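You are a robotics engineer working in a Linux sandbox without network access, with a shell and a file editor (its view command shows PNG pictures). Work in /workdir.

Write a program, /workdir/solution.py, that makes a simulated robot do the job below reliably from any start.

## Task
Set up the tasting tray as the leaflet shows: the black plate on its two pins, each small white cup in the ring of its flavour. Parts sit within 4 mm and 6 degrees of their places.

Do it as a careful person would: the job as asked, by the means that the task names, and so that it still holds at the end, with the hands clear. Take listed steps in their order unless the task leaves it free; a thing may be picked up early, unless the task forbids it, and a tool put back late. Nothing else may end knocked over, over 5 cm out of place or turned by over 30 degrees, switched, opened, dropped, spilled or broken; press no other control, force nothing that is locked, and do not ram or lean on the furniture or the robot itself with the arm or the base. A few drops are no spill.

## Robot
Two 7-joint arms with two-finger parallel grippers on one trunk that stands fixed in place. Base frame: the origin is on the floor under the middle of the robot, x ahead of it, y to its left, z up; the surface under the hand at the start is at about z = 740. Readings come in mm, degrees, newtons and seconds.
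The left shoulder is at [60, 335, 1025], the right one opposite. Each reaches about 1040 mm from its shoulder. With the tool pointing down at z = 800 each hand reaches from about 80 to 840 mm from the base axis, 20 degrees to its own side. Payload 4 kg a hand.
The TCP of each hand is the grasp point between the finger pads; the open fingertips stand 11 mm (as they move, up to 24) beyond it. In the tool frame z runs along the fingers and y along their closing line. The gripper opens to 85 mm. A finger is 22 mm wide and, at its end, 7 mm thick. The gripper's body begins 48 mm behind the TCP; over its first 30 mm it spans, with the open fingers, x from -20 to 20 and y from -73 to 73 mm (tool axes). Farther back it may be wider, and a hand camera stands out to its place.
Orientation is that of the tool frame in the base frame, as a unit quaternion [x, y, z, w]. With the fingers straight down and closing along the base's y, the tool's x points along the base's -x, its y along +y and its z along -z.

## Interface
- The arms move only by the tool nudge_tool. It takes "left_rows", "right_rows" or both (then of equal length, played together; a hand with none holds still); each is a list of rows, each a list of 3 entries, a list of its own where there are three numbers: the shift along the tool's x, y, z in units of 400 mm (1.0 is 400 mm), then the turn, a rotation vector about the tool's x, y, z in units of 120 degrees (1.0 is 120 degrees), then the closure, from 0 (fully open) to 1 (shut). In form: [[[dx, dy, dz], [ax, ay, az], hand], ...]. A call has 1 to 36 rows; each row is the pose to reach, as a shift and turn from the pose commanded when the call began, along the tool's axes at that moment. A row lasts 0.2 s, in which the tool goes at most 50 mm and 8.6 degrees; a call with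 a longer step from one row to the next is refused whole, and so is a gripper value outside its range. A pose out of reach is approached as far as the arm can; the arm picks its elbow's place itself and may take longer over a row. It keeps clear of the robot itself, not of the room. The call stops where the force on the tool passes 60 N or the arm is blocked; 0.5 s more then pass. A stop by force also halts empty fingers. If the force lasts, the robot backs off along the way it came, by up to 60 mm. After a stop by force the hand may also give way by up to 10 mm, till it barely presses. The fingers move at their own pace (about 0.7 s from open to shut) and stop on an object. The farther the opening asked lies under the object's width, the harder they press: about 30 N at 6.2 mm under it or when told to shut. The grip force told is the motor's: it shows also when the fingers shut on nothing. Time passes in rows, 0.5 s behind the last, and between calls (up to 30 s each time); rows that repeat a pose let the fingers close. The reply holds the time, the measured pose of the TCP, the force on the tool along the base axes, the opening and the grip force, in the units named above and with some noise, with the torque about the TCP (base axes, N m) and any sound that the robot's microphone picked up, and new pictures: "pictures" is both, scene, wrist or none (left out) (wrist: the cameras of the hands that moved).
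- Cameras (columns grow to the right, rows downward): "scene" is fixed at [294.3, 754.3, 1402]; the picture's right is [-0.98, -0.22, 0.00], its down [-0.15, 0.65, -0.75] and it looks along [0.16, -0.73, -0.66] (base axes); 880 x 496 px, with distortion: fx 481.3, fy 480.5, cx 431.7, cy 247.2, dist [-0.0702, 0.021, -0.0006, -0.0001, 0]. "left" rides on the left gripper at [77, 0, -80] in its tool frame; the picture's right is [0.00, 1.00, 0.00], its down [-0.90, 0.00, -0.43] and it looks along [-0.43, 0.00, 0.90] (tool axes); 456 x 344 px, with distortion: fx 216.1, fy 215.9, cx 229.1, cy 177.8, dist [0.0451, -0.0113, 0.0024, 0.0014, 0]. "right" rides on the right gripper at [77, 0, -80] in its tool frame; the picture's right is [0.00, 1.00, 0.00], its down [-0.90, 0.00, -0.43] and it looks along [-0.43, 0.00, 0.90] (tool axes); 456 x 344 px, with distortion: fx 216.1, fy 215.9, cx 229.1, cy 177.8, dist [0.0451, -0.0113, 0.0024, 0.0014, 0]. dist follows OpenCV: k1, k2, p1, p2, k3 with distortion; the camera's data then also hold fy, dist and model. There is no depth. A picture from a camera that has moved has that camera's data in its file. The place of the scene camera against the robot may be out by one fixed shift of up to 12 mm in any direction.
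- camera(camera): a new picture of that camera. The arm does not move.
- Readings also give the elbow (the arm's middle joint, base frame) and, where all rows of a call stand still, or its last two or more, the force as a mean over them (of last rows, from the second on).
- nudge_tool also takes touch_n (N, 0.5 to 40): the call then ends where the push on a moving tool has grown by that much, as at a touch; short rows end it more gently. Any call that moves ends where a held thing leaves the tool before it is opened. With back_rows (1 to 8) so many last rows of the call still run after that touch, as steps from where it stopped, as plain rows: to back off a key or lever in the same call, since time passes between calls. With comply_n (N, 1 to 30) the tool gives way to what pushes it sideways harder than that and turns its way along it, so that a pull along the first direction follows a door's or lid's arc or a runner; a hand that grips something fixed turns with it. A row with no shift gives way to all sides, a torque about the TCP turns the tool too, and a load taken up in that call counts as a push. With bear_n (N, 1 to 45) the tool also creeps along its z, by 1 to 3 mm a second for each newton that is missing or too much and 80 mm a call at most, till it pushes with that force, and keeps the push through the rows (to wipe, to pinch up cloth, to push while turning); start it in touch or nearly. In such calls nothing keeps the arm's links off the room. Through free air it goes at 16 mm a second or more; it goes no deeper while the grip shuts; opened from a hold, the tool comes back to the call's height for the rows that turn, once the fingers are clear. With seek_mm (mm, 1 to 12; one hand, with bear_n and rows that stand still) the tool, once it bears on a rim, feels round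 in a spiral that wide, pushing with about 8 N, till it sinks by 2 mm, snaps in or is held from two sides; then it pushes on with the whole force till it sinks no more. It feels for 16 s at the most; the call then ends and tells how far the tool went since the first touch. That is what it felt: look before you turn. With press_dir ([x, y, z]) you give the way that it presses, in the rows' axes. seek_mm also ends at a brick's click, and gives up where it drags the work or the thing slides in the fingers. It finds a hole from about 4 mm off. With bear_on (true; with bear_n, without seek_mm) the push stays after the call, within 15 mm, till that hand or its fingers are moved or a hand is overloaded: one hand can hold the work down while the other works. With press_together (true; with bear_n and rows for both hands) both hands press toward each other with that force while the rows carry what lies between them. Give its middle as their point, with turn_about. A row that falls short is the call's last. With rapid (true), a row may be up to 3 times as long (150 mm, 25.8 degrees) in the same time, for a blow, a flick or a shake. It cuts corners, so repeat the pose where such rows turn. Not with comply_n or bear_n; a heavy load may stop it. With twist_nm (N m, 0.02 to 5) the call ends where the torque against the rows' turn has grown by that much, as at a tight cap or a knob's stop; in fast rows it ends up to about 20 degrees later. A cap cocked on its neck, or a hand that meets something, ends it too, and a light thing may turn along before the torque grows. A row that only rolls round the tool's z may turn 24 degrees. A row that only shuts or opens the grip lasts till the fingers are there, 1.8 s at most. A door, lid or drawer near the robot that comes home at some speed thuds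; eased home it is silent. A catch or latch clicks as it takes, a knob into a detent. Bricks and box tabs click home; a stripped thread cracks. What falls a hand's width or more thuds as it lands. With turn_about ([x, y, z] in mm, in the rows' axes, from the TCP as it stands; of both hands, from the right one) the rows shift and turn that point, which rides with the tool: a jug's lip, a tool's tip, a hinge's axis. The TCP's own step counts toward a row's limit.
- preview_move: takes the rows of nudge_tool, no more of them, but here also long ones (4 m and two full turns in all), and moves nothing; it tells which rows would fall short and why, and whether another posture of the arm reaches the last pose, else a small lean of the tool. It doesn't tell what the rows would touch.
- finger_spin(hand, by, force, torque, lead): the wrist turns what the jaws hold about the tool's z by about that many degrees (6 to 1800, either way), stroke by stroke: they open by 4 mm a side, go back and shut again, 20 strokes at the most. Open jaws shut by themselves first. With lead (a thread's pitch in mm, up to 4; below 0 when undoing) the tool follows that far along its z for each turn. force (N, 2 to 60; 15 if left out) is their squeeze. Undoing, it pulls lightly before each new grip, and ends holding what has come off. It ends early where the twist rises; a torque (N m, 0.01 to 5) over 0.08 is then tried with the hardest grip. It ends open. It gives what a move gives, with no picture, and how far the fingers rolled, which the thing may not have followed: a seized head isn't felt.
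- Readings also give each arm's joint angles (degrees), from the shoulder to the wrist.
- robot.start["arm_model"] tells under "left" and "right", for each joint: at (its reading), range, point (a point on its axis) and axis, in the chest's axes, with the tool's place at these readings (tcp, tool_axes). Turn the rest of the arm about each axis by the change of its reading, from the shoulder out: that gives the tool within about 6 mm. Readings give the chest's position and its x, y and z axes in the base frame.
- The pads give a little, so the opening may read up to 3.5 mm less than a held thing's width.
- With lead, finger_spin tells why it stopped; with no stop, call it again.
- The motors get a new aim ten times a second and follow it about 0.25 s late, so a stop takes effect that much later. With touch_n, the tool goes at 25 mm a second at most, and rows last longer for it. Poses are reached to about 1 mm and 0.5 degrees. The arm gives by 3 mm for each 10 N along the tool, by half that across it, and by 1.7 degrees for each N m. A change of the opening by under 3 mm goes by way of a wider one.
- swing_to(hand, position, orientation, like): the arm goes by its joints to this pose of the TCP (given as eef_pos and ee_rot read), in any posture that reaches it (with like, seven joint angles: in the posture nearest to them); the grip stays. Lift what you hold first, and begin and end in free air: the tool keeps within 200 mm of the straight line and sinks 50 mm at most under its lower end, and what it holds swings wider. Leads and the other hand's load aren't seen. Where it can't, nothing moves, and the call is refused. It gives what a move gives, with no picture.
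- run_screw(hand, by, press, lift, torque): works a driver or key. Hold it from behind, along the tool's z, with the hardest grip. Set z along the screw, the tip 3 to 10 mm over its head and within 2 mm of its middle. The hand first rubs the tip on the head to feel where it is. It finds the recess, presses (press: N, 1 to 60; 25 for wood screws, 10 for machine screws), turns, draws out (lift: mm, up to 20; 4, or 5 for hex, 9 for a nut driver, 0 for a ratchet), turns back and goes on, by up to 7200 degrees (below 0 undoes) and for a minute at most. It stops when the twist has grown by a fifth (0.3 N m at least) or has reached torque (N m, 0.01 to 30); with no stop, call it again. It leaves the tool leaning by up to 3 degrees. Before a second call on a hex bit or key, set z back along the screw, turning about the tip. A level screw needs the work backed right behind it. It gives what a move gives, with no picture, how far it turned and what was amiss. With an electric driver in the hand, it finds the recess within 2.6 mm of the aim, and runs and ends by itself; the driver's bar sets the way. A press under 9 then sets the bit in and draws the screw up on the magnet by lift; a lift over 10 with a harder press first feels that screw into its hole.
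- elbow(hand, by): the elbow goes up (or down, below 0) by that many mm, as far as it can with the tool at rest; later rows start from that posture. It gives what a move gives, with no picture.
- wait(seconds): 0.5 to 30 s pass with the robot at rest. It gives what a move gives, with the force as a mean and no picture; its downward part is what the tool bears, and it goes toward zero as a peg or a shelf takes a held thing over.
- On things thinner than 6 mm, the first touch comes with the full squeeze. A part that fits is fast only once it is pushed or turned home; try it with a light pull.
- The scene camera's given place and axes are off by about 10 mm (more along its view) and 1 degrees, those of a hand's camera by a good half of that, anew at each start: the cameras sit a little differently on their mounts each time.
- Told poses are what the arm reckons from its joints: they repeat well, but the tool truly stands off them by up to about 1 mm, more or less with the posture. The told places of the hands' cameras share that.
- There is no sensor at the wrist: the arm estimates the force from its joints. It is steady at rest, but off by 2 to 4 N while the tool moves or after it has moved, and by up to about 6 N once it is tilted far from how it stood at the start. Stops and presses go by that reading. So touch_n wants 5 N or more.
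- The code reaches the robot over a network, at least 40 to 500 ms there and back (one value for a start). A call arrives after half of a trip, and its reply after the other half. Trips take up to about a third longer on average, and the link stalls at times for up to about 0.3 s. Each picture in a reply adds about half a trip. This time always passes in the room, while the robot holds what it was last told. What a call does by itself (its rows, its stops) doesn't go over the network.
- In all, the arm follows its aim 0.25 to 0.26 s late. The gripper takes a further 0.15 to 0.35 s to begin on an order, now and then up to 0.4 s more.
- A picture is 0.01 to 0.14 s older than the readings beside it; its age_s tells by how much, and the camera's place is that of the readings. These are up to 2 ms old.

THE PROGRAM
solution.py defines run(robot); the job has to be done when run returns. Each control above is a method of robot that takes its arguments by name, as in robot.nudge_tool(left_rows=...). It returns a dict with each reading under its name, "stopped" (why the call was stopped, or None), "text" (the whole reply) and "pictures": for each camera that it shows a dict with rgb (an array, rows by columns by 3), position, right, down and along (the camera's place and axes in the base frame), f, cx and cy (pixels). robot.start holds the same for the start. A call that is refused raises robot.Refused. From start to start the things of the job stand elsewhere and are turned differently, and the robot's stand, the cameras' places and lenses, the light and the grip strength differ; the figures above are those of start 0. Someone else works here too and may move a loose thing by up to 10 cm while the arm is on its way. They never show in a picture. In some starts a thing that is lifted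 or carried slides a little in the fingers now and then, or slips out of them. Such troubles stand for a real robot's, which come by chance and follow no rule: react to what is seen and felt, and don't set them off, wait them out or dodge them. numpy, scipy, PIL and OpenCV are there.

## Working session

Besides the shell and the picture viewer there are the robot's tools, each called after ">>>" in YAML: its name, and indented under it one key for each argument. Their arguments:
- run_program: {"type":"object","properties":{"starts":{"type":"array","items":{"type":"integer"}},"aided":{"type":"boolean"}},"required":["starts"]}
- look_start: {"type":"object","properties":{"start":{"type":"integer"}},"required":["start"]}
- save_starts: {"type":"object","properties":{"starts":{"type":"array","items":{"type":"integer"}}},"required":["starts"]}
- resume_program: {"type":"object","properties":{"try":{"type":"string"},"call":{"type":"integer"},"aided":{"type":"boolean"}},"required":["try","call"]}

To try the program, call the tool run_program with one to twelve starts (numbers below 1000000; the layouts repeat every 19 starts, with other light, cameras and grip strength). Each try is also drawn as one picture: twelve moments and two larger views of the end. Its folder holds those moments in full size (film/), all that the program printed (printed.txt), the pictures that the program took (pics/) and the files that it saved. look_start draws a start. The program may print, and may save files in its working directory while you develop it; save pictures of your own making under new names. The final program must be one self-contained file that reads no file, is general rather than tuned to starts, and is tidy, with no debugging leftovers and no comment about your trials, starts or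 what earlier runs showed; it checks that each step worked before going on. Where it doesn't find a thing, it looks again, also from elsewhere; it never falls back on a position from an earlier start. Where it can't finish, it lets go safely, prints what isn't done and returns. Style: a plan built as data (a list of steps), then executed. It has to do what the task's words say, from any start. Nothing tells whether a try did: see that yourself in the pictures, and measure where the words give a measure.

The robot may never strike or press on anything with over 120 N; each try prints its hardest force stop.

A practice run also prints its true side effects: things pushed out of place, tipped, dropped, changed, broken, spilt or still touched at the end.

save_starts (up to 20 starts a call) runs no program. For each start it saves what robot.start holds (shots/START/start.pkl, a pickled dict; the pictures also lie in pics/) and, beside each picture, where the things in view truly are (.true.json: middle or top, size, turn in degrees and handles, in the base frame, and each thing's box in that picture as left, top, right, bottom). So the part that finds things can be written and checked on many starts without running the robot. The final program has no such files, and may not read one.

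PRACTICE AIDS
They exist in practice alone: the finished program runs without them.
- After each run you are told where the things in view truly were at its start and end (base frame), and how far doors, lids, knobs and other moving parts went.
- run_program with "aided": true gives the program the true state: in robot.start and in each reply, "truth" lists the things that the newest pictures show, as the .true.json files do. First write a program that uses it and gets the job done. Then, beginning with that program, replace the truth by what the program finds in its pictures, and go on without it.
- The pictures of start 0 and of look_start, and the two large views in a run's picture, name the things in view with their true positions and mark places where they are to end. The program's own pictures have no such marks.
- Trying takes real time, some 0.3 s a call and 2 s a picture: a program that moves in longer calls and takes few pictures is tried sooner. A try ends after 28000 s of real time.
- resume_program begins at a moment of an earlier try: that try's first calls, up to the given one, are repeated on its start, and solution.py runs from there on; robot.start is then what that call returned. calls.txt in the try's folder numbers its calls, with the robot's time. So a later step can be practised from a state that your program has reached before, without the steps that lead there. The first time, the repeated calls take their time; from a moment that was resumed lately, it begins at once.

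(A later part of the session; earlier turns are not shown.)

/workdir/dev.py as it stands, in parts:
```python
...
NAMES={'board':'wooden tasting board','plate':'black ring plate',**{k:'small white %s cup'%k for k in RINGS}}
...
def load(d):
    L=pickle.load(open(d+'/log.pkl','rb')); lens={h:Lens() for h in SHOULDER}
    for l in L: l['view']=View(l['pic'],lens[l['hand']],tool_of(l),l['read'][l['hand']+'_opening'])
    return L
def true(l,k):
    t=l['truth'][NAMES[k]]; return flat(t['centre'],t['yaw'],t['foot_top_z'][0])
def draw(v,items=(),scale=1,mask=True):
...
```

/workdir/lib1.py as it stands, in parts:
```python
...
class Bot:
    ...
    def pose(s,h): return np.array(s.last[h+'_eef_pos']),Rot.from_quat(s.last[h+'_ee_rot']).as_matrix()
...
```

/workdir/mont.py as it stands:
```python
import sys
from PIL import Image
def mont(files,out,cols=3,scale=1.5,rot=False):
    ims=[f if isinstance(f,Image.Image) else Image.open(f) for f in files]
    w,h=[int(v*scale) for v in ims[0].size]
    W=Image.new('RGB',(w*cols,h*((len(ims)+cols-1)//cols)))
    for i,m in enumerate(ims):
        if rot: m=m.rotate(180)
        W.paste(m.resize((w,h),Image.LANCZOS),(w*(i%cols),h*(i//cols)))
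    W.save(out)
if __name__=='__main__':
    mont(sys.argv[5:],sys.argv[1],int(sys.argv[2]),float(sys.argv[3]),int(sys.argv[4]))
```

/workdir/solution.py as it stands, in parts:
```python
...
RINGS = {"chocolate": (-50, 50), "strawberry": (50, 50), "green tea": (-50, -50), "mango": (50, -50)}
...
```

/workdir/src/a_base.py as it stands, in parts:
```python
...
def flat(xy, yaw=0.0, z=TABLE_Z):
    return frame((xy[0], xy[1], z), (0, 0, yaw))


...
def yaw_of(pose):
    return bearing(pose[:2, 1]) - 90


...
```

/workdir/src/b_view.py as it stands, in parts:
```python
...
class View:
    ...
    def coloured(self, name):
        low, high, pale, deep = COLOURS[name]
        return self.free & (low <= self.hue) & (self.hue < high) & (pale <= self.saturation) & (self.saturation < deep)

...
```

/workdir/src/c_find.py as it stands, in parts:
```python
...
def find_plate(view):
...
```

```bash
cd /workdir && ls src && cat src/a_base.py src/b_view.py
```

```text
a_base.py
b_view.py
c_find.py
d_arm.py
"""Sets up the tasting tray: the plate on its two pins, then each cup in the ring of its flavour.

Lengths are in mm and angles in degrees. A pose is a 4 x 4 matrix in the base frame; the frame of a
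part has its origin in the middle of its foot.
"""
import copy
import itertools
from collections import namedtuple

import cv2
import numpy as np
from scipy import ndimage
from scipy.spatial import cKDTree
from scipy.spatial.transform import Rotation

TABLE_Z = 740.0

BOARD_HALF, BOARD_TOP = 100.0, 17.0
PIN_X, PIN_SEAT, PIN_TOP = 83.0, 40.0, 54.0
SEAT_R, THICK_R = 11.0, 6.0

PLATE_HALF, PLATE_TOP, RING_R, HOLE_R = 97.0, 6.0, 33.0, 25.0
KNOB_R, KNOB_TOP, KNOB_HOLD = 12.0, 42.0, 34.0
RINGS = {"chocolate": (-50, 50), "strawberry": (50, 50), "green tea": (-50, -50), "mango": (50, -50)}

FOOT_R, RIM_R, RIM_Z, SWIRL_TOP = 19.5, 27.3, 53.0, 82.0

SHOULDER = {"left": np.array([60.0, 335, 1025]), "right": np.array([60.0, -335, 1025])}
SIDE = {"left": 1, "right": -1}
REST = {"left": (450, 660, 1080), "right": (480, -480, 1080)}
WRIST_BACK, REACH = 309.5, (275.0, 712.0)
CAMERA_AT = np.array([77.0, 0, -80])
FULL_OPEN = 85.3


class Trouble(Exception):
    """A step did not go as planned."""


# ---------------------------------------------------------------- geometry

def turn(vector):
    return cv2.Rodrigues(np.radians(np.asarray(vector, float)))[0]


def turn_of(matrix):
    return Rotation.from_matrix(matrix[:3, :3]).as_rotvec(degrees=True)


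def frame(place=(0, 0, 0), rotation=(0, 0, 0)):
    pose = np.eye(4)
    pose[:3, :3], pose[:3, 3] = turn(rotation), place
    return pose


def flat(xy, yaw=0.0, z=TABLE_Z):
    return frame((xy[0], xy[1], z), (0, 0, yaw))


def nudged(pose, change):
    """The pose shifted by change[:3] and turned about its own origin by change[3:]."""
    new = frame(pose[:3, 3] + change[:3], change[3:6])
    new[:3, :3] = new[:3, :3] @ pose[:3, :3]
    return new


def raised(pose, by):
    return frame((0, 0, by)) @ pose


def carry(pose, points):
    return np.asarray(points, float) @ pose[:3, :3].T + pose[:3, 3]


def wrap(angle):
    return (angle + 180) % 360 - 180


def bearing(vector):
    return np.degrees(np.arctan2(vector[1], vector[0]))


def yaw_of(pose):
    return bearing(pose[:2, 1]) - 90


def tilt_of(pose):
    return np.degrees(np.arccos(np.clip(pose[2, 2], -1, 1)))


def apart(a, b):
    """The distance of two poses as seen from above."""
    return np.linalg.norm(a[:2, 3] - b[:2, 3])


def circle(radius, z, count, centre=(0, 0)):
    angles = np.linspace(0, 2 * np.pi, count, endpoint=False)
    return np.c_[centre[0] + radius * np.cos(angles), centre[1] + radius * np.sin(angles), np.full(count, z)]


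def tool_pose(place, yaw, lean):
    """Fingers down, closing on a level line; a positive lean swings their tips to the camera's side."""
    return flat(place, yaw, place[2]) @ frame(rotation=(0, 180 + lean, 0))


def easy_yaw(hand, place):
    """The yaw in the middle of the wrist's range: the camera is on the far side of the hand."""
    return bearing(np.asarray(place)[:2] - SHOULDER[hand][:2]) + 180


def stretch(hand, tool):
    return np.linalg.norm(carry(tool, (0, 0, -WRIST_BACK)) - SHOULDER[hand])


def in_reach(hand, *tools):
    return all(REACH[0] < stretch(hand, tool) < REACH[1] for tool in tools)


def finger_length(opening):
    """How far the fingertips stand beyond the TCP."""
    return np.sqrt(57.15 ** 2 - (opening / 2 - 5.4) ** 2) - 32.5


# ---------------------------------------------------------------- pictures

# Ranges of hue and saturation, in logarithmic colour ratios after the white balance.
COLOURS = {"strawberry": (-10, 35, 0.2, 9), "chocolate": (-47, -10, 0.15, 9), "wood": (-70, -47, 0.15, 0.55),
           "mango": (-88, -62, 0.5, 9), "green tea": (-130, -90, 0.2, 9), "table": (105, 195, 0.07, 9),
           "grey": (-160, 200, 0, 0.1)}
# Mixes of red, green and blue in which a thing is brighter than what lies around it.
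CONTRAST = {"strawberry": (1.5, -0.8, 0), "chocolate": (2.5, -0.7, -1.3), "mango": (1.2, 0, -0.6),
            "green tea": (0, 1.6, -0.8), "wood": (1.2, 0, -1.2)}
TABLE_TINT = np.exp([-0.13, 0.0, 0.04])
PLAN_FROM, PLAN_SIZE, PLAN_CELL = np.array([150, -700]), (300, 540), 3.0


class Lens:
    """What is learnt about a hand camera: its colour cast and how it truly sits on its mount."""

    def __init__(self):
        self.white = None
        self.mount = np.zeros(6)
        self.calibrated = False


class View:
    """One picture of a hand camera. The first one of each camera has to show mostly table."""

    def __init__(self, shot, lens, tool, opening):
        self.lens = lens
        self.told = frame(shot["position"])
        self.told[:3, :3] = Rotation.from_matrix(np.c_[shot["right"], shot["down"], shot["along"]]).as_matrix()
        self.focal = np.array([shot["f"], shot.get("fy", shot["f"])])
        self.centre = np.array([shot["cx"], shot["cy"]])
        self.distortion = np.array(shot.get("dist", [0] * 5), float)
        rgb = np.asarray(shot["rgb"], np.float32)
        if lens.white is None:
            lens.white = np.median(rgb[20:220, 80:380].reshape(-1, 3), axis=0) / TABLE_TINT
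        self.rgb = cv2.GaussianBlur(rgb / lens.white.astype(np.float32), (0, 0), 0.6)
        self.free = self.beside_fingers(tool, opening)
        red, green, blue = np.log(cv2.GaussianBlur(self.rgb, (0, 0), 0.7) + 0.04).transpose(2, 0, 1)
        self.hue = (np.degrees(np.arctan2(blue - green, red - green)) + 160) % 360 - 160
        self.saturation = np.hypot(blue - green, red - green)

    def beside_fingers(self, tool, opening):
        free = np.ones(self.rgb.shape[:2], np.uint8)
        inner, tip = opening / 2, finger_length(opening)
        pad = itertools.product((-13, 14), (inner + 0.5, inner + 13), (tip + 3, tip - 40))
        link = [(x, y, z) for x in (-16, 19) for y, z in
                ((inner + 2, tip - 38), (inner + 19, tip - 22), (inner + 40, tip - 50), (inner, -65), (75, -65))]
        for part, side in itertools.product((list(pad), link), (1, -1)):
            self.paint(free, carry(tool, np.array(part) * (1, side, 1)), 0, bent=False)
        return free > 0

    def camera(self, mount=None):
        mount = self.lens.mount if mount is None else mount
        return self.told @ frame(mount[:3], mount[3:])

    def project(self, points, mount=None, bent=True):
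        camera = self.camera(mount)
        local = (points - camera[:3, 3]) @ camera[:3, :3]
        x, y = np.moveaxis(local[..., :2] / np.maximum(local[..., 2:], 1), -1, 0)
        k1, k2, p1, p2, k3 = self.distortion * bent
        r2 = np.minimum(x * x + y * y, 2.5)
        scale = 1 + r2 * (k1 + r2 * (k2 + r2 * k3)) + np.clip(2 * (p1 * y + p2 * x), -0.1, 0.1)
        return np.stack([x * scale + p2 * r2, y * scale + p1 * r2], axis=-1) * self.focal + self.centre

    def at_height(self, pixel, z):
        """The point at that height which the pixel shows."""
        plain = ((np.asarray(pixel) - self.centre) / self.focal).reshape(1, 1, 2)
        camera = self.camera()
        ray = camera[:3, :3] @ np.r_[cv2.undistortPoints(plain, np.eye(3), self.distortion).ravel(), 1]
        return camera[:3, 3] + ray * (z - camera[2, 3]) / min(ray[2], -0.05)

    def paint(self, image, points, value, bent=True):
        corners = np.round(np.clip(self.project(points, bent=bent), -3000, 3000)).astype(np.int32)
        cv2.fillConvexPoly(image, cv2.convexHull(corners), value)

    def behind(self, solids, holes=()):
        """The same view, less what these convex things hide."""
        hidden = np.zeros(self.free.shape, np.uint8)
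        for points, value in [(solid, 1) for solid in solids] + [(hole, 0) for hole in holes]:
            self.paint(hidden, points, value)
        view = copy.copy(self)
        view.free = self.free & (hidden == 0)
        return view

    def coloured(self, name):
        low, high, pale, deep = COLOURS[name]
        return self.free & (low <= self.hue) & (self.hue < high) & (pale <= self.saturation) & (self.saturation < deep)

    def contrast(self, name):
        return self.rgb.min(axis=2) if name == "white" else self.rgb @ np.float32(CONTRAST[name])

    def from_above(self, image, z):
        """The image laid out on the plan of the table, as if all in it were at that height."""
        xy = PLAN_FROM + PLAN_CELL * np.moveaxis(np.indices(PLAN_SIZE), 0, -1)
        return sample(image, self.project(np.dstack([xy, np.full(PLAN_SIZE, z)])))


def sample(image, pixels):
    return cv2.remap(image.astype(np.float32), pixels.astype(np.float32), None, cv2.INTER_LINEAR)


# ---------------------------------------------------------------- fitting parts to pictures

# A convex piece of a part, whose outline shows as a step in that contrast, or as a bright line.
Piece = namedtuple("Piece", "points contrast line", defaults=[False])
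Fit = namedtuple("Fit", "pose support length")


def slab(half, top):
    """A square slab with round corners and a small bevel."""
    middles = itertools.product((10 - half, half - 10), repeat=2)
    return np.vstack([circle(radius, z, 16, middle) for middle in middles for radius, z in ((10, 0), (9, top))])


BOARD = [Piece(slab(BOARD_HALF, BOARD_TOP), "wood")]
PLATE = [Piece(circle(RING_R, PLATE_TOP, 72, middle), flavour) for flavour, middle in RINGS.items()]
RIM = Piece(circle(RIM_R, RIM_Z, 60), "white", True)
WALL = Piece(np.vstack([circle(FOOT_R, 0, 36), circle(RIM_R, RIM_Z, 36)]), "white")
SWIRL = np.vstack([circle(23, RIM_Z, 24), circle(16, RIM_Z + 12, 16), [(0, 0, SWIRL_TOP)]])
CUP = np.vstack([WALL.points, SWIRL])

# How far a fit may take a part from its first guess: shifts along, then turns about x, y and z.
ON_LEVEL = (30, 30, 0.01, 0.01, 0.01, 15)
ANY_WAY = (30, 30, 20, 10, 10, 15)


def outline(view, pose, piece):
    """Points about 3 pixels apart on the piece's outline, their pixels and the outward normals."""
    pixels = np.clip(view.project(carry(pose, piece.points)), -600, 1100)
    hull = cv2.convexHull(pixels.astype(np.float32), returnPoints=False).ravel()
    hull = np.r_[hull, hull[0]]
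    along = np.r_[0, np.cumsum(np.linalg.norm(np.diff(pixels[hull], axis=0), axis=1))]
    marks = np.arange(0, along[-1] + 1e-6, 3.0)
    points, ahead = (np.column_stack([np.interp(marks + more, along, axis) for axis in piece.points[hull].T])
                     for more in (0, 0.3))
    pixels = view.project(carry(pose, points))
    normals = (view.project(carry(pose, ahead)) - pixels) @ [[0, -1], [1, 0]]
    return points, pixels, normals / (np.linalg.norm(normals, axis=1, keepdims=True) + 1e-9)


def edges_near(view, pose, piece, span):
    """Finds the piece's outline in the picture, up to span pixels from where the pose puts it."""
    points, pixels, normals = outline(view, pose, piece)
    offsets = np.arange(-span - 3, span + 3.1, 0.5)
    across = pixels[:, None] + offsets[:, None] * normals[:, None]
    seen = sample(view.free, across)[:, np.abs(offsets) <= 3].min(axis=1) > 0.99
    profile = sample(view.contrast(piece.contrast), across)
    if piece.line:
        strength = np.minimum(profile - np.roll(profile, 5, axis=1), profile - np.roll(profile, -5, axis=1))
        peak = -ndimage.gaussian_filter1d(profile, 2, axis=1, order=2)
    else:
        strength = np.roll(profile, 3, axis=1) - np.roll(profile, -3, axis=1)
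        peak = -ndimage.gaussian_filter1d(profile, 1.5, axis=1, order=1)
    usable = ndimage.minimum_filter1d(sample(view.free, across), 7, axis=1) > 0.99
    best = 6 + np.argmax((peak * usable * (1 - 0.4 * (offsets / span) ** 2))[:, 6:-6], axis=1)
    rows = np.arange(len(best))
    before, top, after = (peak[rows, best + step] for step in (-1, 0, 1))
    shift = offsets[best] + 0.5 * np.clip((after - before) / np.maximum(2 * (2 * top - before - after), 1e-9), -1, 1)
    weight = np.clip(strength[rows, best] / (0.04 if piece.line else 0.08) - 0.3, 0, 1)
    return points[seen], (pixels + shift[:, None] * normals)[seen], normals[seen], weight[seen]


def fit(views, pieces, guess, leeway, spans=(9, 6, 4, 2.5, 2), with_mount=False):
    """Fits the pose of a part to its outlines; support is the share of them that the pictures bear out.

    With with_mount, the camera's true place on its mount is fitted too and kept if the fit is good.
    """
    lens = views[0].lens
    spread = np.r_[leeway, 0.3, [6.0] * 3 + [0.8] * 3][:13 if with_mount else 7]
    state = np.r_[np.zeros(7), lens.mount][:len(spread)]

    def misses(state, found):
        pose, mount = nudged(guess, state), state[7:] if with_mount else None
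        return np.concatenate([((view.project(carry(pose, points), mount) - pixels) * normals).sum(axis=1)
                               + state[6] * (not piece.line) for view, piece, (points, pixels, normals, _) in found])

    before = lens.mount
    for span in spans:
        found = [(view, piece, edges_near(view, nudged(guess, state), piece, span)) for view in views for piece in pieces]
        weight = np.concatenate([edges[3] for _, _, edges in found])
        if weight.sum() < 8:
            lens.mount = before
            return Fit(guess, 0.0, 0)
        miss = misses(state, found)
        slope = np.column_stack([(misses(state + step, found) - miss) / 0.01 for step in 0.01 * np.eye(len(state))])
        change = np.zeros(len(state))
        for scale in span * np.array([0.6, 0.4, 0.25, 0.2]):
            trust = weight / (1 + ((miss + slope @ change) / scale) ** 2) ** 2
            change = -np.linalg.solve(slope.T @ (slope * trust[:, None]) + np.diag(spread ** -2.0),
                                      slope.T @ (trust * miss) + state / spread ** 2)
        state = state + change
        lens.mount = state[7:] if with_mount else before
    agree = weight * (np.abs(misses(state, found)) < 1.2)
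    if with_mount and agree.mean() < 0.8:
        lens.mount = before
    elif with_mount:
        lens.calibrated = True
    return Fit(nudged(guess, state), agree.mean(), 3 * agree.sum())
```

```bash
cd /workdir && cat src/c_find.py src/d_arm.py dev.py t.py
```

```text
# ---------------------------------------------------------------- finding parts

def best_of(fits, support, length):
    good = [one for one in fits if one.support > support and one.length > length]
    return max(good, key=lambda one: one.support ** 3 * one.length, default=None)


def find_board(view):
    """The board, up to a quarter turn."""
    plan = view.from_above(1.0 * view.coloured("wood") - view.coloured("table"), TABLE_Z + BOARD_TOP)
    xy = PLAN_CELL * (np.moveaxis(np.indices((111, 111)), 0, -1) - 55)
    guesses = []
    for yaw in range(0, 90, 5):
        out = np.abs(xy @ flat((0, 0), yaw)[:2, :2]).max(axis=2) - BOARD_HALF
        match = cv2.filter2D(plan, -1, np.float32((out < 0) + 1.0 * (np.abs(out + 8) < 8) - (np.abs(out - 8) < 8)),
                             borderType=cv2.BORDER_CONSTANT)
        cell = np.unravel_index(match.argmax(), match.shape)
        guesses.append((match.max(), yaw, PLAN_FROM + PLAN_CELL * np.array(cell)))
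    _, yaw, place = max(guesses, key=lambda guess: guess[0])
    return best_of([fit([view], BOARD, flat(place, yaw), ON_LEVEL)], 0.7, 200)


def facing_thick_pin(views, board):
    """The board's pose with x toward its thick pin. The seats are grey; a pin's side mirrors the wood."""
    seats, pins = np.zeros(4), np.zeros(4)
    poses = [board @ frame(rotation=(0, 0, 90 * quarter)) for quarter in range(4)]
    seat = circle(SEAT_R - 2.5, PIN_SEAT, 24, (PIN_X, 0))
    pin = np.vstack([circle(THICK_R - 1.5, PIN_SEAT + z, 24, (PIN_X, 0)) for z in (0, 2, 4)])
    for view in views:
        if any(sample(view.free, view.project(carry(pose, seat))[None]).min() < 1 for pose in poses):
            continue
        for quarter, pose in enumerate(poses):
            on_seat, on_pin = (np.log(sample(view.rgb, view.project(carry(pose, spot))[None])[0] + 0.04)
                               for spot in (seat, pin))
            seats[quarter] += np.mean(np.abs(on_seat[:, 0] - on_seat[:, 2]))
            red, _, blue = on_pin.mean(axis=0) - np.median(on_seat, axis=0)
            pins[quarter] += 3 * (red - blue) - blue
    if not seats.any():
        raise Trouble("the pins of the board are not in view")
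    first = int(np.argmin(seats[:2] + seats[2:]))
    return poses[first if pins[first] > pins[first + 2] else first + 2]


def find_plate(view):
    radius = PLAN_CELL * np.hypot(*(np.indices((33, 33)) - 16))
    ring, around = np.abs(radius - (RING_R + HOLE_R) / 2) < 6, np.abs(radius - RING_R - 10) < 4
    kernel = np.float32(ring / ring.sum() - around / around.sum())
    fits = []
    for z in TABLE_Z + np.array([0, 0.5, 1]) * PIN_SEAT:
        rings = {flavour: cv2.filter2D(view.from_above(view.coloured(flavour), z + PLATE_TOP), -1, kernel)
                 for flavour in RINGS}
        guesses = []
        for yaw in range(0, 360, 5):
            steps = {name: np.round(flat((0, 0), yaw)[:2, :2] @ xy / PLAN_CELL).astype(int) for name, xy in RINGS.items()}
            match = sum(np.roll(rings[flavour], -step, axis=(0, 1)) for flavour, step in steps.items())
            guesses.append((match.max(), yaw, np.unravel_index(match.argmax(), match.shape)))
        score, yaw, cell = max(guesses)
        if score > 0.7:
            fits.append(fit([view], PLATE, flat(PLAN_FROM + PLAN_CELL * np.array(cell), yaw, z), ANY_WAY))
    return best_of(fits, 0.45, 200)


def likeness(view, flavour, cup):
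    """From 0 to 1: how well the colours in the picture agree with a cup of that flavour in that pose."""
    labels = np.zeros(view.free.shape, np.uint8)
    layers = [(WALL.points, 2), (SWIRL, 3)]
    from_below = carry(np.linalg.inv(cup), view.camera()[:3, 3])[2] < RIM_Z
    for points, label in [(1.5 * SWIRL - (0, 0, 0.5 * RIM_Z), 1)] + (layers[::-1] if from_below else layers):
        view.paint(labels, carry(cup, points), label)
    counts, tinted, grey = (np.bincount(labels[where], minlength=4)
                            for where in (view.free, view.coloured(flavour), view.coloured("grey")))
    return tinted[3] / (counts[3] + tinted[1] / 2 + tinted[2] + 20) * (0.6 + 0.4 * grey[2] / (counts[2] + 1))


def lying(swirl, heading):
    """The pose of a cup that lies on its side, with the middle of its swirl at that place."""
    return flat(swirl, heading, swirl[2]) @ frame(rotation=(0, 81, 0)) @ frame((0, 0, -RIM_Z - 10))


def find_cup(view, flavour, floors=(TABLE_Z,)):
    """The cup of that flavour, standing or lying at one of these heights."""
    tinted = cv2.morphologyEx(view.coloured(flavour).astype(np.uint8), cv2.MORPH_OPEN, np.ones((5, 5), np.uint8))
    _, _, blobs, middles = cv2.connectedComponentsWithStats(tinted)
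    largest = 1 + np.argsort(-blobs[1:, cv2.CC_STAT_AREA])[:5]
    guesses = []
    for middle, floor in itertools.product(middles[largest], floors):
        guesses.append(flat(view.at_height(middle, floor + RIM_Z + 3), 0, floor))
        guesses.append(max((lying(view.at_height(middle, floor + RIM_R + 3), heading) for heading in range(0, 360, 20)),
                           key=lambda cup: likeness(view, flavour, cup)))
    fits = []
    for guess in guesses:
        if likeness(view, flavour, guess) > 0.25:
            one = fit([view], [RIM] if tilt_of(guess) < 45 else [WALL], guess, ON_LEVEL, spans=(6, 4, 3, 2))
            fits.append(one._replace(support=one.support * likeness(view, flavour, one.pose)))
    return best_of(fits, 0.35, 40)


# ---------------------------------------------------------------- the arms

class Arm:
    """One arm with its gripper and its camera."""

    def __init__(self, robot, hand):
        self.robot, self.hand = robot, hand
        self.reply = robot.start
        self.asked = FULL_OPEN
        self.mount = np.zeros(6)
        self.calibrated = False
        self.resting = False

    def read(self, name):
        return np.array(self.reply[f"{self.hand}_{name}"], float)

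    @property
    def tool(self):
        return frame(self.read("eef_pos"), Rotation.from_quat(self.read("ee_rot")).as_rotvec(degrees=True))

    def picture(self):
        shot = self.robot.camera(camera=self.hand)["pictures"][self.hand]
        return View(shot, self.mount, self.tool, float(self.read("opening")))

    def play(self, poses, **options):
        """Goes through the poses, one row each; returns why the call was stopped, if it was."""
        steps = [np.linalg.inv(self.tool) @ pose for pose in poses]
        closure = float(np.clip(1 - self.asked / FULL_OPEN, 0, 1))
        rows = [[(step[:3, 3] / 400).tolist(), (turn_of(step) / 120).tolist(), closure] for step in steps]
        self.resting = False
        self.reply = self.robot.nudge_tool(**{f"{self.hand}_rows": rows}, **options)
        return self.reply["stopped"]

    def way(self, goal, pace):
        """A straight way to the goal; the hand turns the way round that its wrist allows."""
        start = self.tool
        twist = -SIDE[self.hand] * self.read("joint angles")[6]
        twist += wrap(yaw_of(start) - easy_yaw(self.hand, goal[:3, 3]) - twist)
        swing = wrap(yaw_of(goal) - yaw_of(start))
        if abs(twist + swing) > 185 and abs(swing) > 15:
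            swing -= 360 * np.sign(twist + swing)
        rest = turn_of(np.linalg.inv(nudged(start, np.r_[0, 0, 0, 0, 0, swing])) @ goal)
        shift = goal[:3, 3] - start[:3, 3]
        count = int(max(np.linalg.norm(shift) / pace, np.hypot(swing, np.linalg.norm(rest)) / min(7, pace / 4))) + 1
        return [nudged(start, share * np.r_[shift, 0, 0, swing]) @ frame(rotation=share * rest)
                for share in np.arange(1, count + 1) / count]

    def move(self, goal, pace=40, within=3.0):
        """Moves through free air, and makes sure that the tool has arrived."""
        for _ in range(4):
            poses = self.way(goal, pace) + [goal]
            for first in range(0, len(poses), 22):
                stopped = self.play(poses[first:first + 22])
                if stopped:
                    raise Trouble(f"the {self.hand} arm was {stopped}")
            miss = np.linalg.norm(self.tool[:3, 3] - goal[:3, 3])
            if miss < within:
                return
        if miss > 3 * within + 2:
            raise Trouble(f"the {self.hand} arm stays {miss:.0f} mm short of its aim")

    def grip(self, opening):
        self.asked = opening
        self.play([self.tool])

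    def swing_to_rest(self):
        goal = tool_pose(REST[self.hand], 180, 12)
        self.reply = self.robot.swing_to(hand=self.hand, position=list(REST[self.hand]), like=[0, 20, 0, 85, 0, 65, 0],
                                         orientation=Rotation.from_matrix(goal[:3, :3]).as_quat().tolist())
        self.resting = True

    def rest(self):
        if not self.resting:
            self.move(tool_pose(REST[self.hand], 180, 12), within=10)
            self.resting = True


import pickle,glob,os
for f in sorted(glob.glob('/workdir/src/[a-y]_*.py')): exec(compile(open(f).read(),f,'exec'))
from PIL import Image
from mont import mont
np.set_printoptions(precision=2,suppress=True,linewidth=200)
NAMES={'board':'wooden tasting board','plate':'black ring plate',**{k:'small white %s cup'%k for k in RINGS}}
def tool_of(l):
    r,h=l['read'],l['hand']; return frame(r[h+'_eef_pos'],Rotation.from_quat(r[h+'_ee_rot']).as_rotvec(degrees=True))
def load(d):
    L=pickle.load(open(d+'/log.pkl','rb')); lens={h:Lens() for h in SHOULDER}
    for l in L: l['view']=View(l['pic'],lens[l['hand']],tool_of(l),l['read'][l['hand']+'_opening'])
    return L
def true(l,k):
    t=l['truth'][NAMES[k]]; return flat(t['centre'],t['yaw'],t['foot_top_z'][0])
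def draw(v,items=(),scale=1,mask=True):
    im=np.clip(v.rgb*140,0,255).astype(np.uint8)
    if mask: im[~v.free,0]+=60
    im=cv2.resize(im,None,fx=scale,fy=scale,interpolation=cv2.INTER_CUBIC)
    for pose,pieces in items:
        for p in pieces:
            for q in outline(v,pose,p)[1]:
                x,y=np.round((q+.5)*scale-.5).astype(int)
                if 0<=x<im.shape[1] and 0<=y<im.shape[0]: im[y,x]=(255,0,0)
    return im
from dev import *
import time
st={}
for d in sorted(glob.glob('runs/018_*')):
    L=load(d); P=[l for l in L if l['tag']=='plate']; B=[l for l in L if l['tag'] in('board','pins')]
    o=[]
    for k in NAMES:
        s=''
        for l in L[:4]:
            t=time.time(); v=l['view']; f=find_board(v) if k=='board' else find_plate(v) if k=='plate' else find_cup(v,k); st.setdefault(k,[]).append(time.time()-t)
            if f is None: s+='.'; continue
            e=apart(f.pose,true(L[3],k)); ok=e<20 and tilt_of(f.pose)<10
            s+=str(min(9,int(f.support*10))) if ok else '[X%.2f,%d,%d]'%(f.support,e,tilt_of(f.pose))
        o.append(s)
    fit([l['view'] for l in P],PLATE,true(P[-1],'plate'),ON_LEVEL,spans=(14,10,7,4,2.5,2),with_mount=True)
    s=''
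    for l in B:
        f=find_board(l['view'])
        try: s+='.' if f is None else 'k' if abs(wrap(yaw_of(facing_thick_pin([l['view']],f.pose))-yaw_of(true(l,'board'))))<3 else 'X'
        except Trouble: s+='-'
    print(d[-3:],*o,s)
print({k:round(np.mean(v),2) for k,v in st.items()})
```

```bash
cd /workdir && cat > t2.py <<'E'
from dev import *
ims=[]
for d in ['runs/018_start100','runs/018_start116']:
    L=load(d)
    for l in L[2:4]+[x for x in L if x['tag']=='plate'][:1]:
        v=l['view']; ims.append(draw(v,[(true(L[3],'plate'),PLATE)]))
        print(true(L[3],'plate')[:3,3],[v.coloured(k).sum() for k in RINGS])
Image.fromarray(np.vstack([np.hstack(ims[:3]),np.hstack(ims[3:])])).save('o.png')
E
python3 t2.py; python3 t.py
```

```text
[576. 538. 740.] [np.int64(2643), np.int64(0), np.int64(0), np.int64(0)]
[576. 538. 740.] [np.int64(75), np.int64(2668), np.int64(0), np.int64(0)]
[576. 538. 740.] [np.int64(1710), np.int64(1476), np.int64(2274), np.int64(1319)]
[651. 521. 740.] [np.int64(2963), np.int64(92), np.int64(0), np.int64(0)]
[651. 521. 740.] [np.int64(178), np.int64(3055), np.int64(0), np.int64(0)]
[651. 521. 740.] [np.int64(1224), np.int64(1984), np.int64(1403), np.int64(1580)]
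100 9... .... 857. 77.6 66.. 77.. kkk--k
101 989. .... [X0.83,60,0].6. .6.5 666. 565. kkk--k
102 7..8 .... 7767 6776 .6.. 75.6 kkk--k
103 99.9 ...[X0.51,548,0] 8.6. .... 6675 6776 kkk--k
104 9... .... .87. 7..6 .7.. 77.. kkk--k
105 989. .... 66.. 564. 76.. 65.. kkk--k
106 99.9 .... 7867 6675 67.5 .6.. kkk--k
107 9.9. [X0.54,562,1].[X0.51,582,0]. 8878 8.76 676. .... k-k---
109 ...9 .... 88.. 77.. .6.. .7.. kkk--k
110 7..7 .... 776. 6676 77.. .6.. kkk--k
116 9..9 .... .6.. 56.. .6.. .... kkk--X
118 99.. .... 33.. .... .... .35. kkk--k
{'board': np.float64(0.37), 'plate': np.float64(0.52), 'chocolate': np.float64(0.15), 'strawberry': np.float64(0.16), 'green tea': np.float64(0.12), 'mango': np.float64(0.09)}
```

View /workdir/o.png

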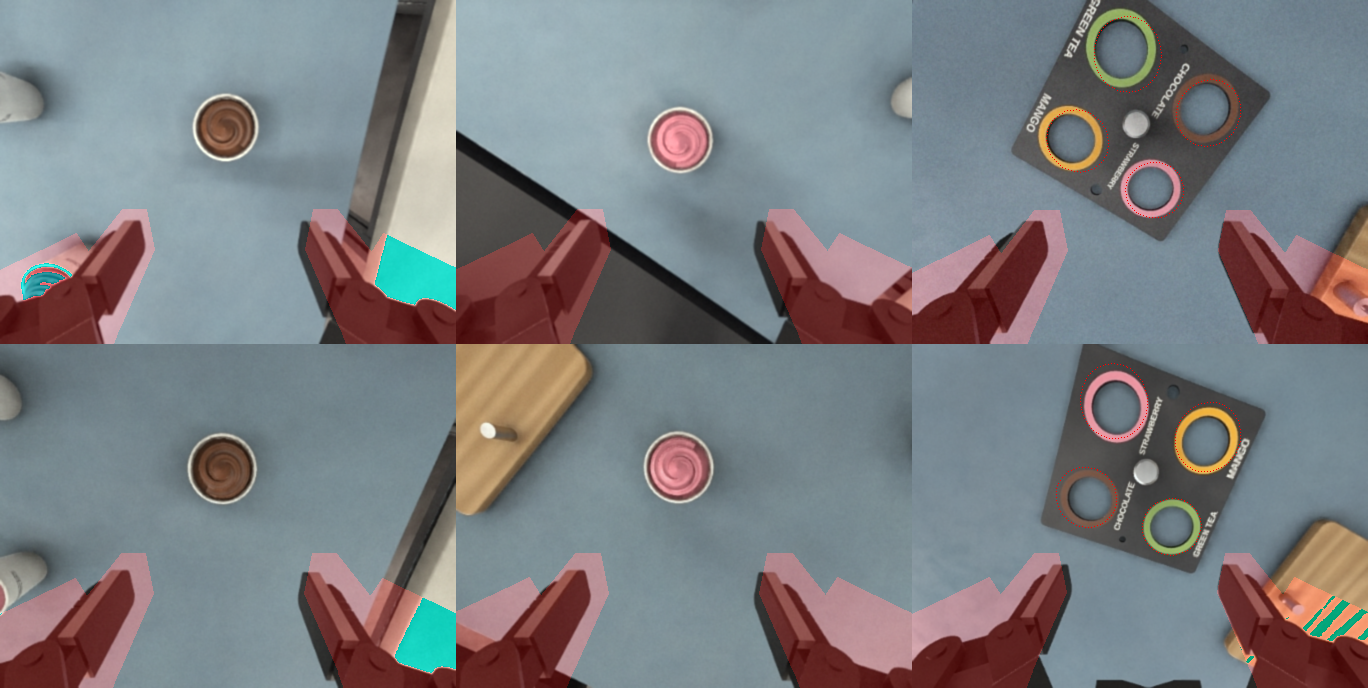

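```bash
cd /workdir && sed -i "s/for l in L\[:4\]:/for l in [l for l in L if l['tag']=='over']:/; s/true(L\[3\],k)); ok/true(l,k)) if NAMES[k] in l['truth'] else 999; ok/" t.py && sed -i 's/if mask: im\[~v.free,0\]+=60/if mask: im[~v.free,0]=np.minimum(im[~v.free,0],195)+60/' dev.py && python3 t.py
```

```text
100 9.89 ..99 85.. 77.. 66.. 77.7 kkk--k
101 9889 ..99 8.8. .6.. 66.. 56.. kkk--k
102 7.79 ..99 77.. 67.. .6.6 75.. kkk--k
103 9999 ..99 8.8. ..77 66.7 67.. kkk--k
104 9.99 ..99 .8.. 7.7. .7.6 7767 kkk--k
105 9898 ..99 66.. 56.. 76.. 65.. kkk--k
106 9997 ..99 788. 66.. 67.. .6.. kkk--k
107 9.98 [X0.54,562,1].99 88.6 8.4. 6744 ..44 k-k---
109 ..99 ..9. 88.. 7777 .6.. .7.. kkk--k
110 7.9. ..99 77.. 66.. 7766 .666 kkk--k
116 9.99 ..99 .6.. 5677 .6.7 ...7 kkk--X
118 99.9 ...9 33.. .... .... .3.. kkk--k
{'board': np.float64(0.36), 'plate': np.float64(0.53), 'chocolate': np.float64(0.16), 'strawberry': np.float64(0.18), 'green tea': np.float64(0.21), 'mango': np.float64(0.1)}
```

```bash
cd /workdir && cat > t2.py <<'E'
from dev import *
ims=[]
L=load('runs/018_start118')
for l in [l for l in L if l['tag']=='over'][:2]+[l for l in L if l['tag']=='cuphover'][:1]:
    v=l['view']; a=draw(v,[(true(l,k),[RIM,WALL]) for k in RINGS if NAMES[k] in l['truth']])
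    b=np.zeros_like(a)
    for k,c in dict(zip(list(RINGS)+['grey','table','wood'],[(120,60,20),(255,120,160),(0,200,0),(255,200,0),(200,200,200),(0,0,150),(180,150,100)])).items(): b[v.coloured(k)]=c
    ims.append(np.vstack([a,b]))
print(v.lens.white)
Image.fromarray(np.hstack(ims)).save('o.png')
E
python3 t2.py
```

```text
[160.57 160.   166.22]
```

View /workdir/o.png

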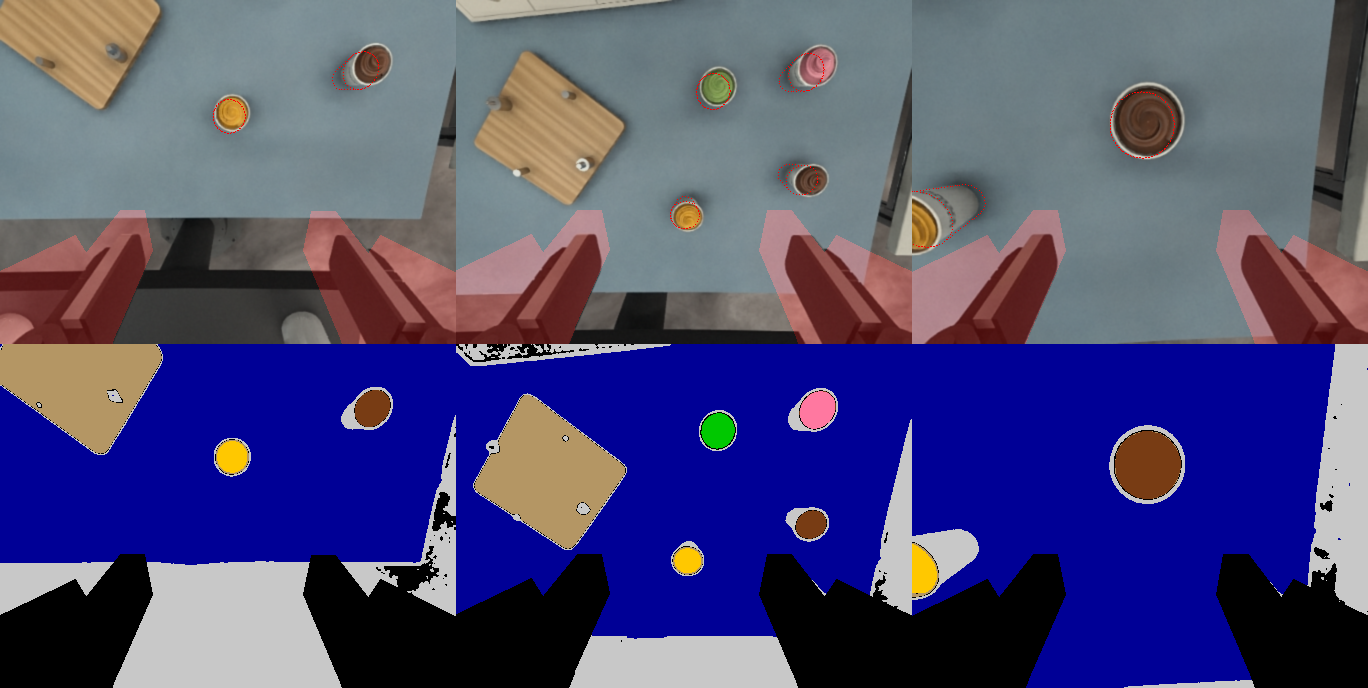

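```bash
cd /workdir && cat > t2.py <<'E'
from dev import *
for d in sorted(glob.glob('runs/01[013]_*')+glob.glob('runs/004_*')):
    if not os.path.exists(d+'/log.pkl'): continue
    L=pickle.load(open(d+'/log.pkl','rb'))
    o=[]
    for i,l in enumerate(L):
        for k in RINGS:
            t=l['truth'].get(NAMES[k])
            if t and t.get('tilt',0)>20: o.append((i,l['tag'],k[:3],t['tilt']))
    print(d,len(L),o[:8])
L=pickle.load(open('runs/004_start0/log.pkl','rb')); print([(i,l['tag'],l['hand'][0]) for i,l in enumerate(L)]); print(L[-1]['truth'][NAMES['mango']])
E
python3 t2.py; head -c 700 runs/018_start100/out.txt; grep -h knob runs/01[5-8]*/out.txt | head -30
```

```text
runs/004_start0 44 []
runs/004_start1 44 []
runs/004_start12 44 []
runs/004_start15 44 []
runs/010_start1 26 [(13, 'after', 'str', 44), (14, 'cuphigh', 'str', 81), (15, 'cuphover', 'str', 81), (16, 'before', 'str', 81), (17, 'cupheld', 'str', 81), (18, 'cupheld', 'str', 81), (19, 'after', 'str', 81), (20, 'cuphigh', 'str', 81)]
runs/010_start13 26 [(23, 'cupheld', 'man', 81), (24, 'cupheld', 'man', 81), (25, 'after', 'man', 82)]
runs/010_start18 26 []
runs/010_start4 26 []
runs/011_start1 26 [(18, 'cupheld', 'gre', 81), (19, 'after', 'gre', 81), (20, 'cuphigh', 'gre', 81), (21, 'cuphover', 'gre', 81), (22, 'before', 'gre', 81), (23, 'cupheld', 'gre', 81), (24, 'cupheld', 'gre', 81), (25, 'after', 'gre', 81)]
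runs/011_start10 26 []
runs/011_start13 26 [(25, 'after', 'man', 81)]
runs/011_start18 26 []
runs/011_start4 26 []
runs/011_start6 26 []
runs/013_start1 24 []
runs/013_start10 24 []
runs/013_start13 24 []
runs/013_start4 24 [(16, 'cupheld', 'gre', 80), (17, 'after', 'gre', 80), (18, 'cuphigh', 'gre', 81), (19, 'cuphover', 'gre', 81), (20, 'before', 'gre', 81), (21, 'cupheld', 'gre', 81), (22, 'cupheld', 'gre', 81), (23, 'after', 'gre', 81)]
[(0, 'over', 'r'), (1, 'over', 'r'), (2, 'over', 'l'), (3, 'over', 'l'), (4, 'board', 'l'), (5, 'board', 'l'), (6, 'board', 'l'), (7, 'board', 'l'), (8, 'board', 'l'), (9, 'plate', 'l'), (10, 'plate', 'l'), (11, 'plate', 'l'), (12, 'plate', 'l'), (13, 'platehover', 'l'), (14, 'platedown', 'l'), (15, 'plateheld', 'l'), (16, 'plateover', 'l'), (17, 'plateover2', 'l'), (18, 'plateon', 'l'), (19, 'tray', 'l'), (20, 'tray', 'r'), (21, 'tray', 'r'), (22, 'tray', 'r'), (23, 'cuphover', 'r'), (24, 'cupdown', 'r'), (25, 'cupheld', 'r'), (26, 'cupover', 'r'), (27, 'cupin', 'r'), (28, 'cuphover', 'r'), (29, 'cupdown', 'r'), (30, 'cupheld', 'r'), (31, 'cupover', 'r'), (32, 'cupin', 'r'), (33, 'cuphover', 'r'), (34, 'cupdown', 'r'), (35, 'cupheld', 'r'), (36, 'cupover', 'r'), (37, 'cupin', 'r'), (38, 'cuphover', 'l'), (39, 'cupdown', 'l'), (40, 'cupheld', 'l'), (41, 'cupover', 'l'), (42, 'cupin', 'l'), (43, 'end', 'l')]
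{'name': 'small white mango cup', 'centre': [455.0, -32.0, 798.0], 'size': [57.0, 57.0, 84.0], 'yaw': 58.0, 'tilt': 0, 'foot_top_z': [756.0, 840.0]}head: cannot open 'runs/018_start100/out.txt' for reading: No such file or directory
```

```bash
cd /workdir && ls runs/*/out.txt | sed 's/_start.*//' | uniq -c; for d in runs/016_* runs/017_*; do echo $d; head -c 420 $d/out.txt; echo; done 2>/dev/null | head -60
```

```text
      3 runs/005
      1 runs/006
      6 runs/007
      2 runs/008
      4 runs/009
      4 runs/010
      6 runs/011
      2 runs/012
      4 runs/013
      1 runs/014
      5 runs/015
      1 runs/016
      1 runs/017
runs/016_start1
None right [ 788. -119.  911.] 197 -15 err [-0.1 -0.2 -1.5] None [] [15.6, 59.9, -1.8, 35.2, 1.8, 69.7, -0.1] [0.2, 1.8, -0.3] 85.3 0.0 19.8
cuphover right [ 788. -119.  841.] 197 -15 err [ 0.5 -0.2  0.5] None [] [15.3, 62.9, -2.0, 41.2, 1.7, 61.2, -0.1] [-1.2, 3.1, -1.7] 77.2 0.1 21.1
None right [ 788. -119.  841.] 197 -15 err [-0.5  0.2 -0.1] None [] [15.4, 62.8, -2.0, 41.5, 1.7, 60.9, -0.2] [-0.6, 2.0, -1.9] 77.2 
runs/017_start1
None right [ 788. -119.  911.] 197 -15 err [-1.   1.7 -0.8] None [] [15.8, 60.0, -2.0, 34.7, 2.2, 70.2, 0.1] [0.5, 1.9, -0.2] 85.3 0.0 19.8
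cuphover right [ 788. -119.  841.] 197 -15 err [-0.3  0.3 -0.2] None [] [15.2, 62.7, -2.3, 41.8, 1.8, 60.6, -0.2] [-0.7, 3.0, -0.8] 77.2 0.1 21.1
None right [ 788. -119.  841.] 197 -15 err [ 0.4 -0.2  0. ] None [] [15.3, 62.8, -2.1, 41.5, 1.8, 60.8, -0.7] [-1.2, 3.0, -1.1] 77.2 0
```

```bash
cd /workdir && cat > t2.py <<'E'
from dev import *
L=load('runs/004_start0')
for h,tag in (('left','plate'),('right','tray')):
    P=[l for l in L if l['tag']==tag and l['hand']==h]
    f=find_plate(P[0]['view']); f=fit([l['view'] for l in P],PLATE,flat(f.pose[:2,3],yaw_of(f.pose),740 if h=='left' else 780),ON_LEVEL,spans=(14,10,7,4,2.5,2),with_mount=True); print(f.support,P[0]['view'].lens.mount)
ims=[draw(L[i]['view']) for i in (14,16,17,24,36,41,42,43)]
M=load('runs/013_start4'); ims.append(draw(M[17]['view']))
Image.fromarray(np.vstack([np.hstack(ims[i:i+3]) for i in (0,3,6)])).save('o.png')
E
python3 t2.py
```

```text
1.0 [ 0.96 -2.74 -3.52  0.08  0.45 -0.26]
1.0 [-4.36  1.74 10.13  0.5  -0.43  0.45]
```

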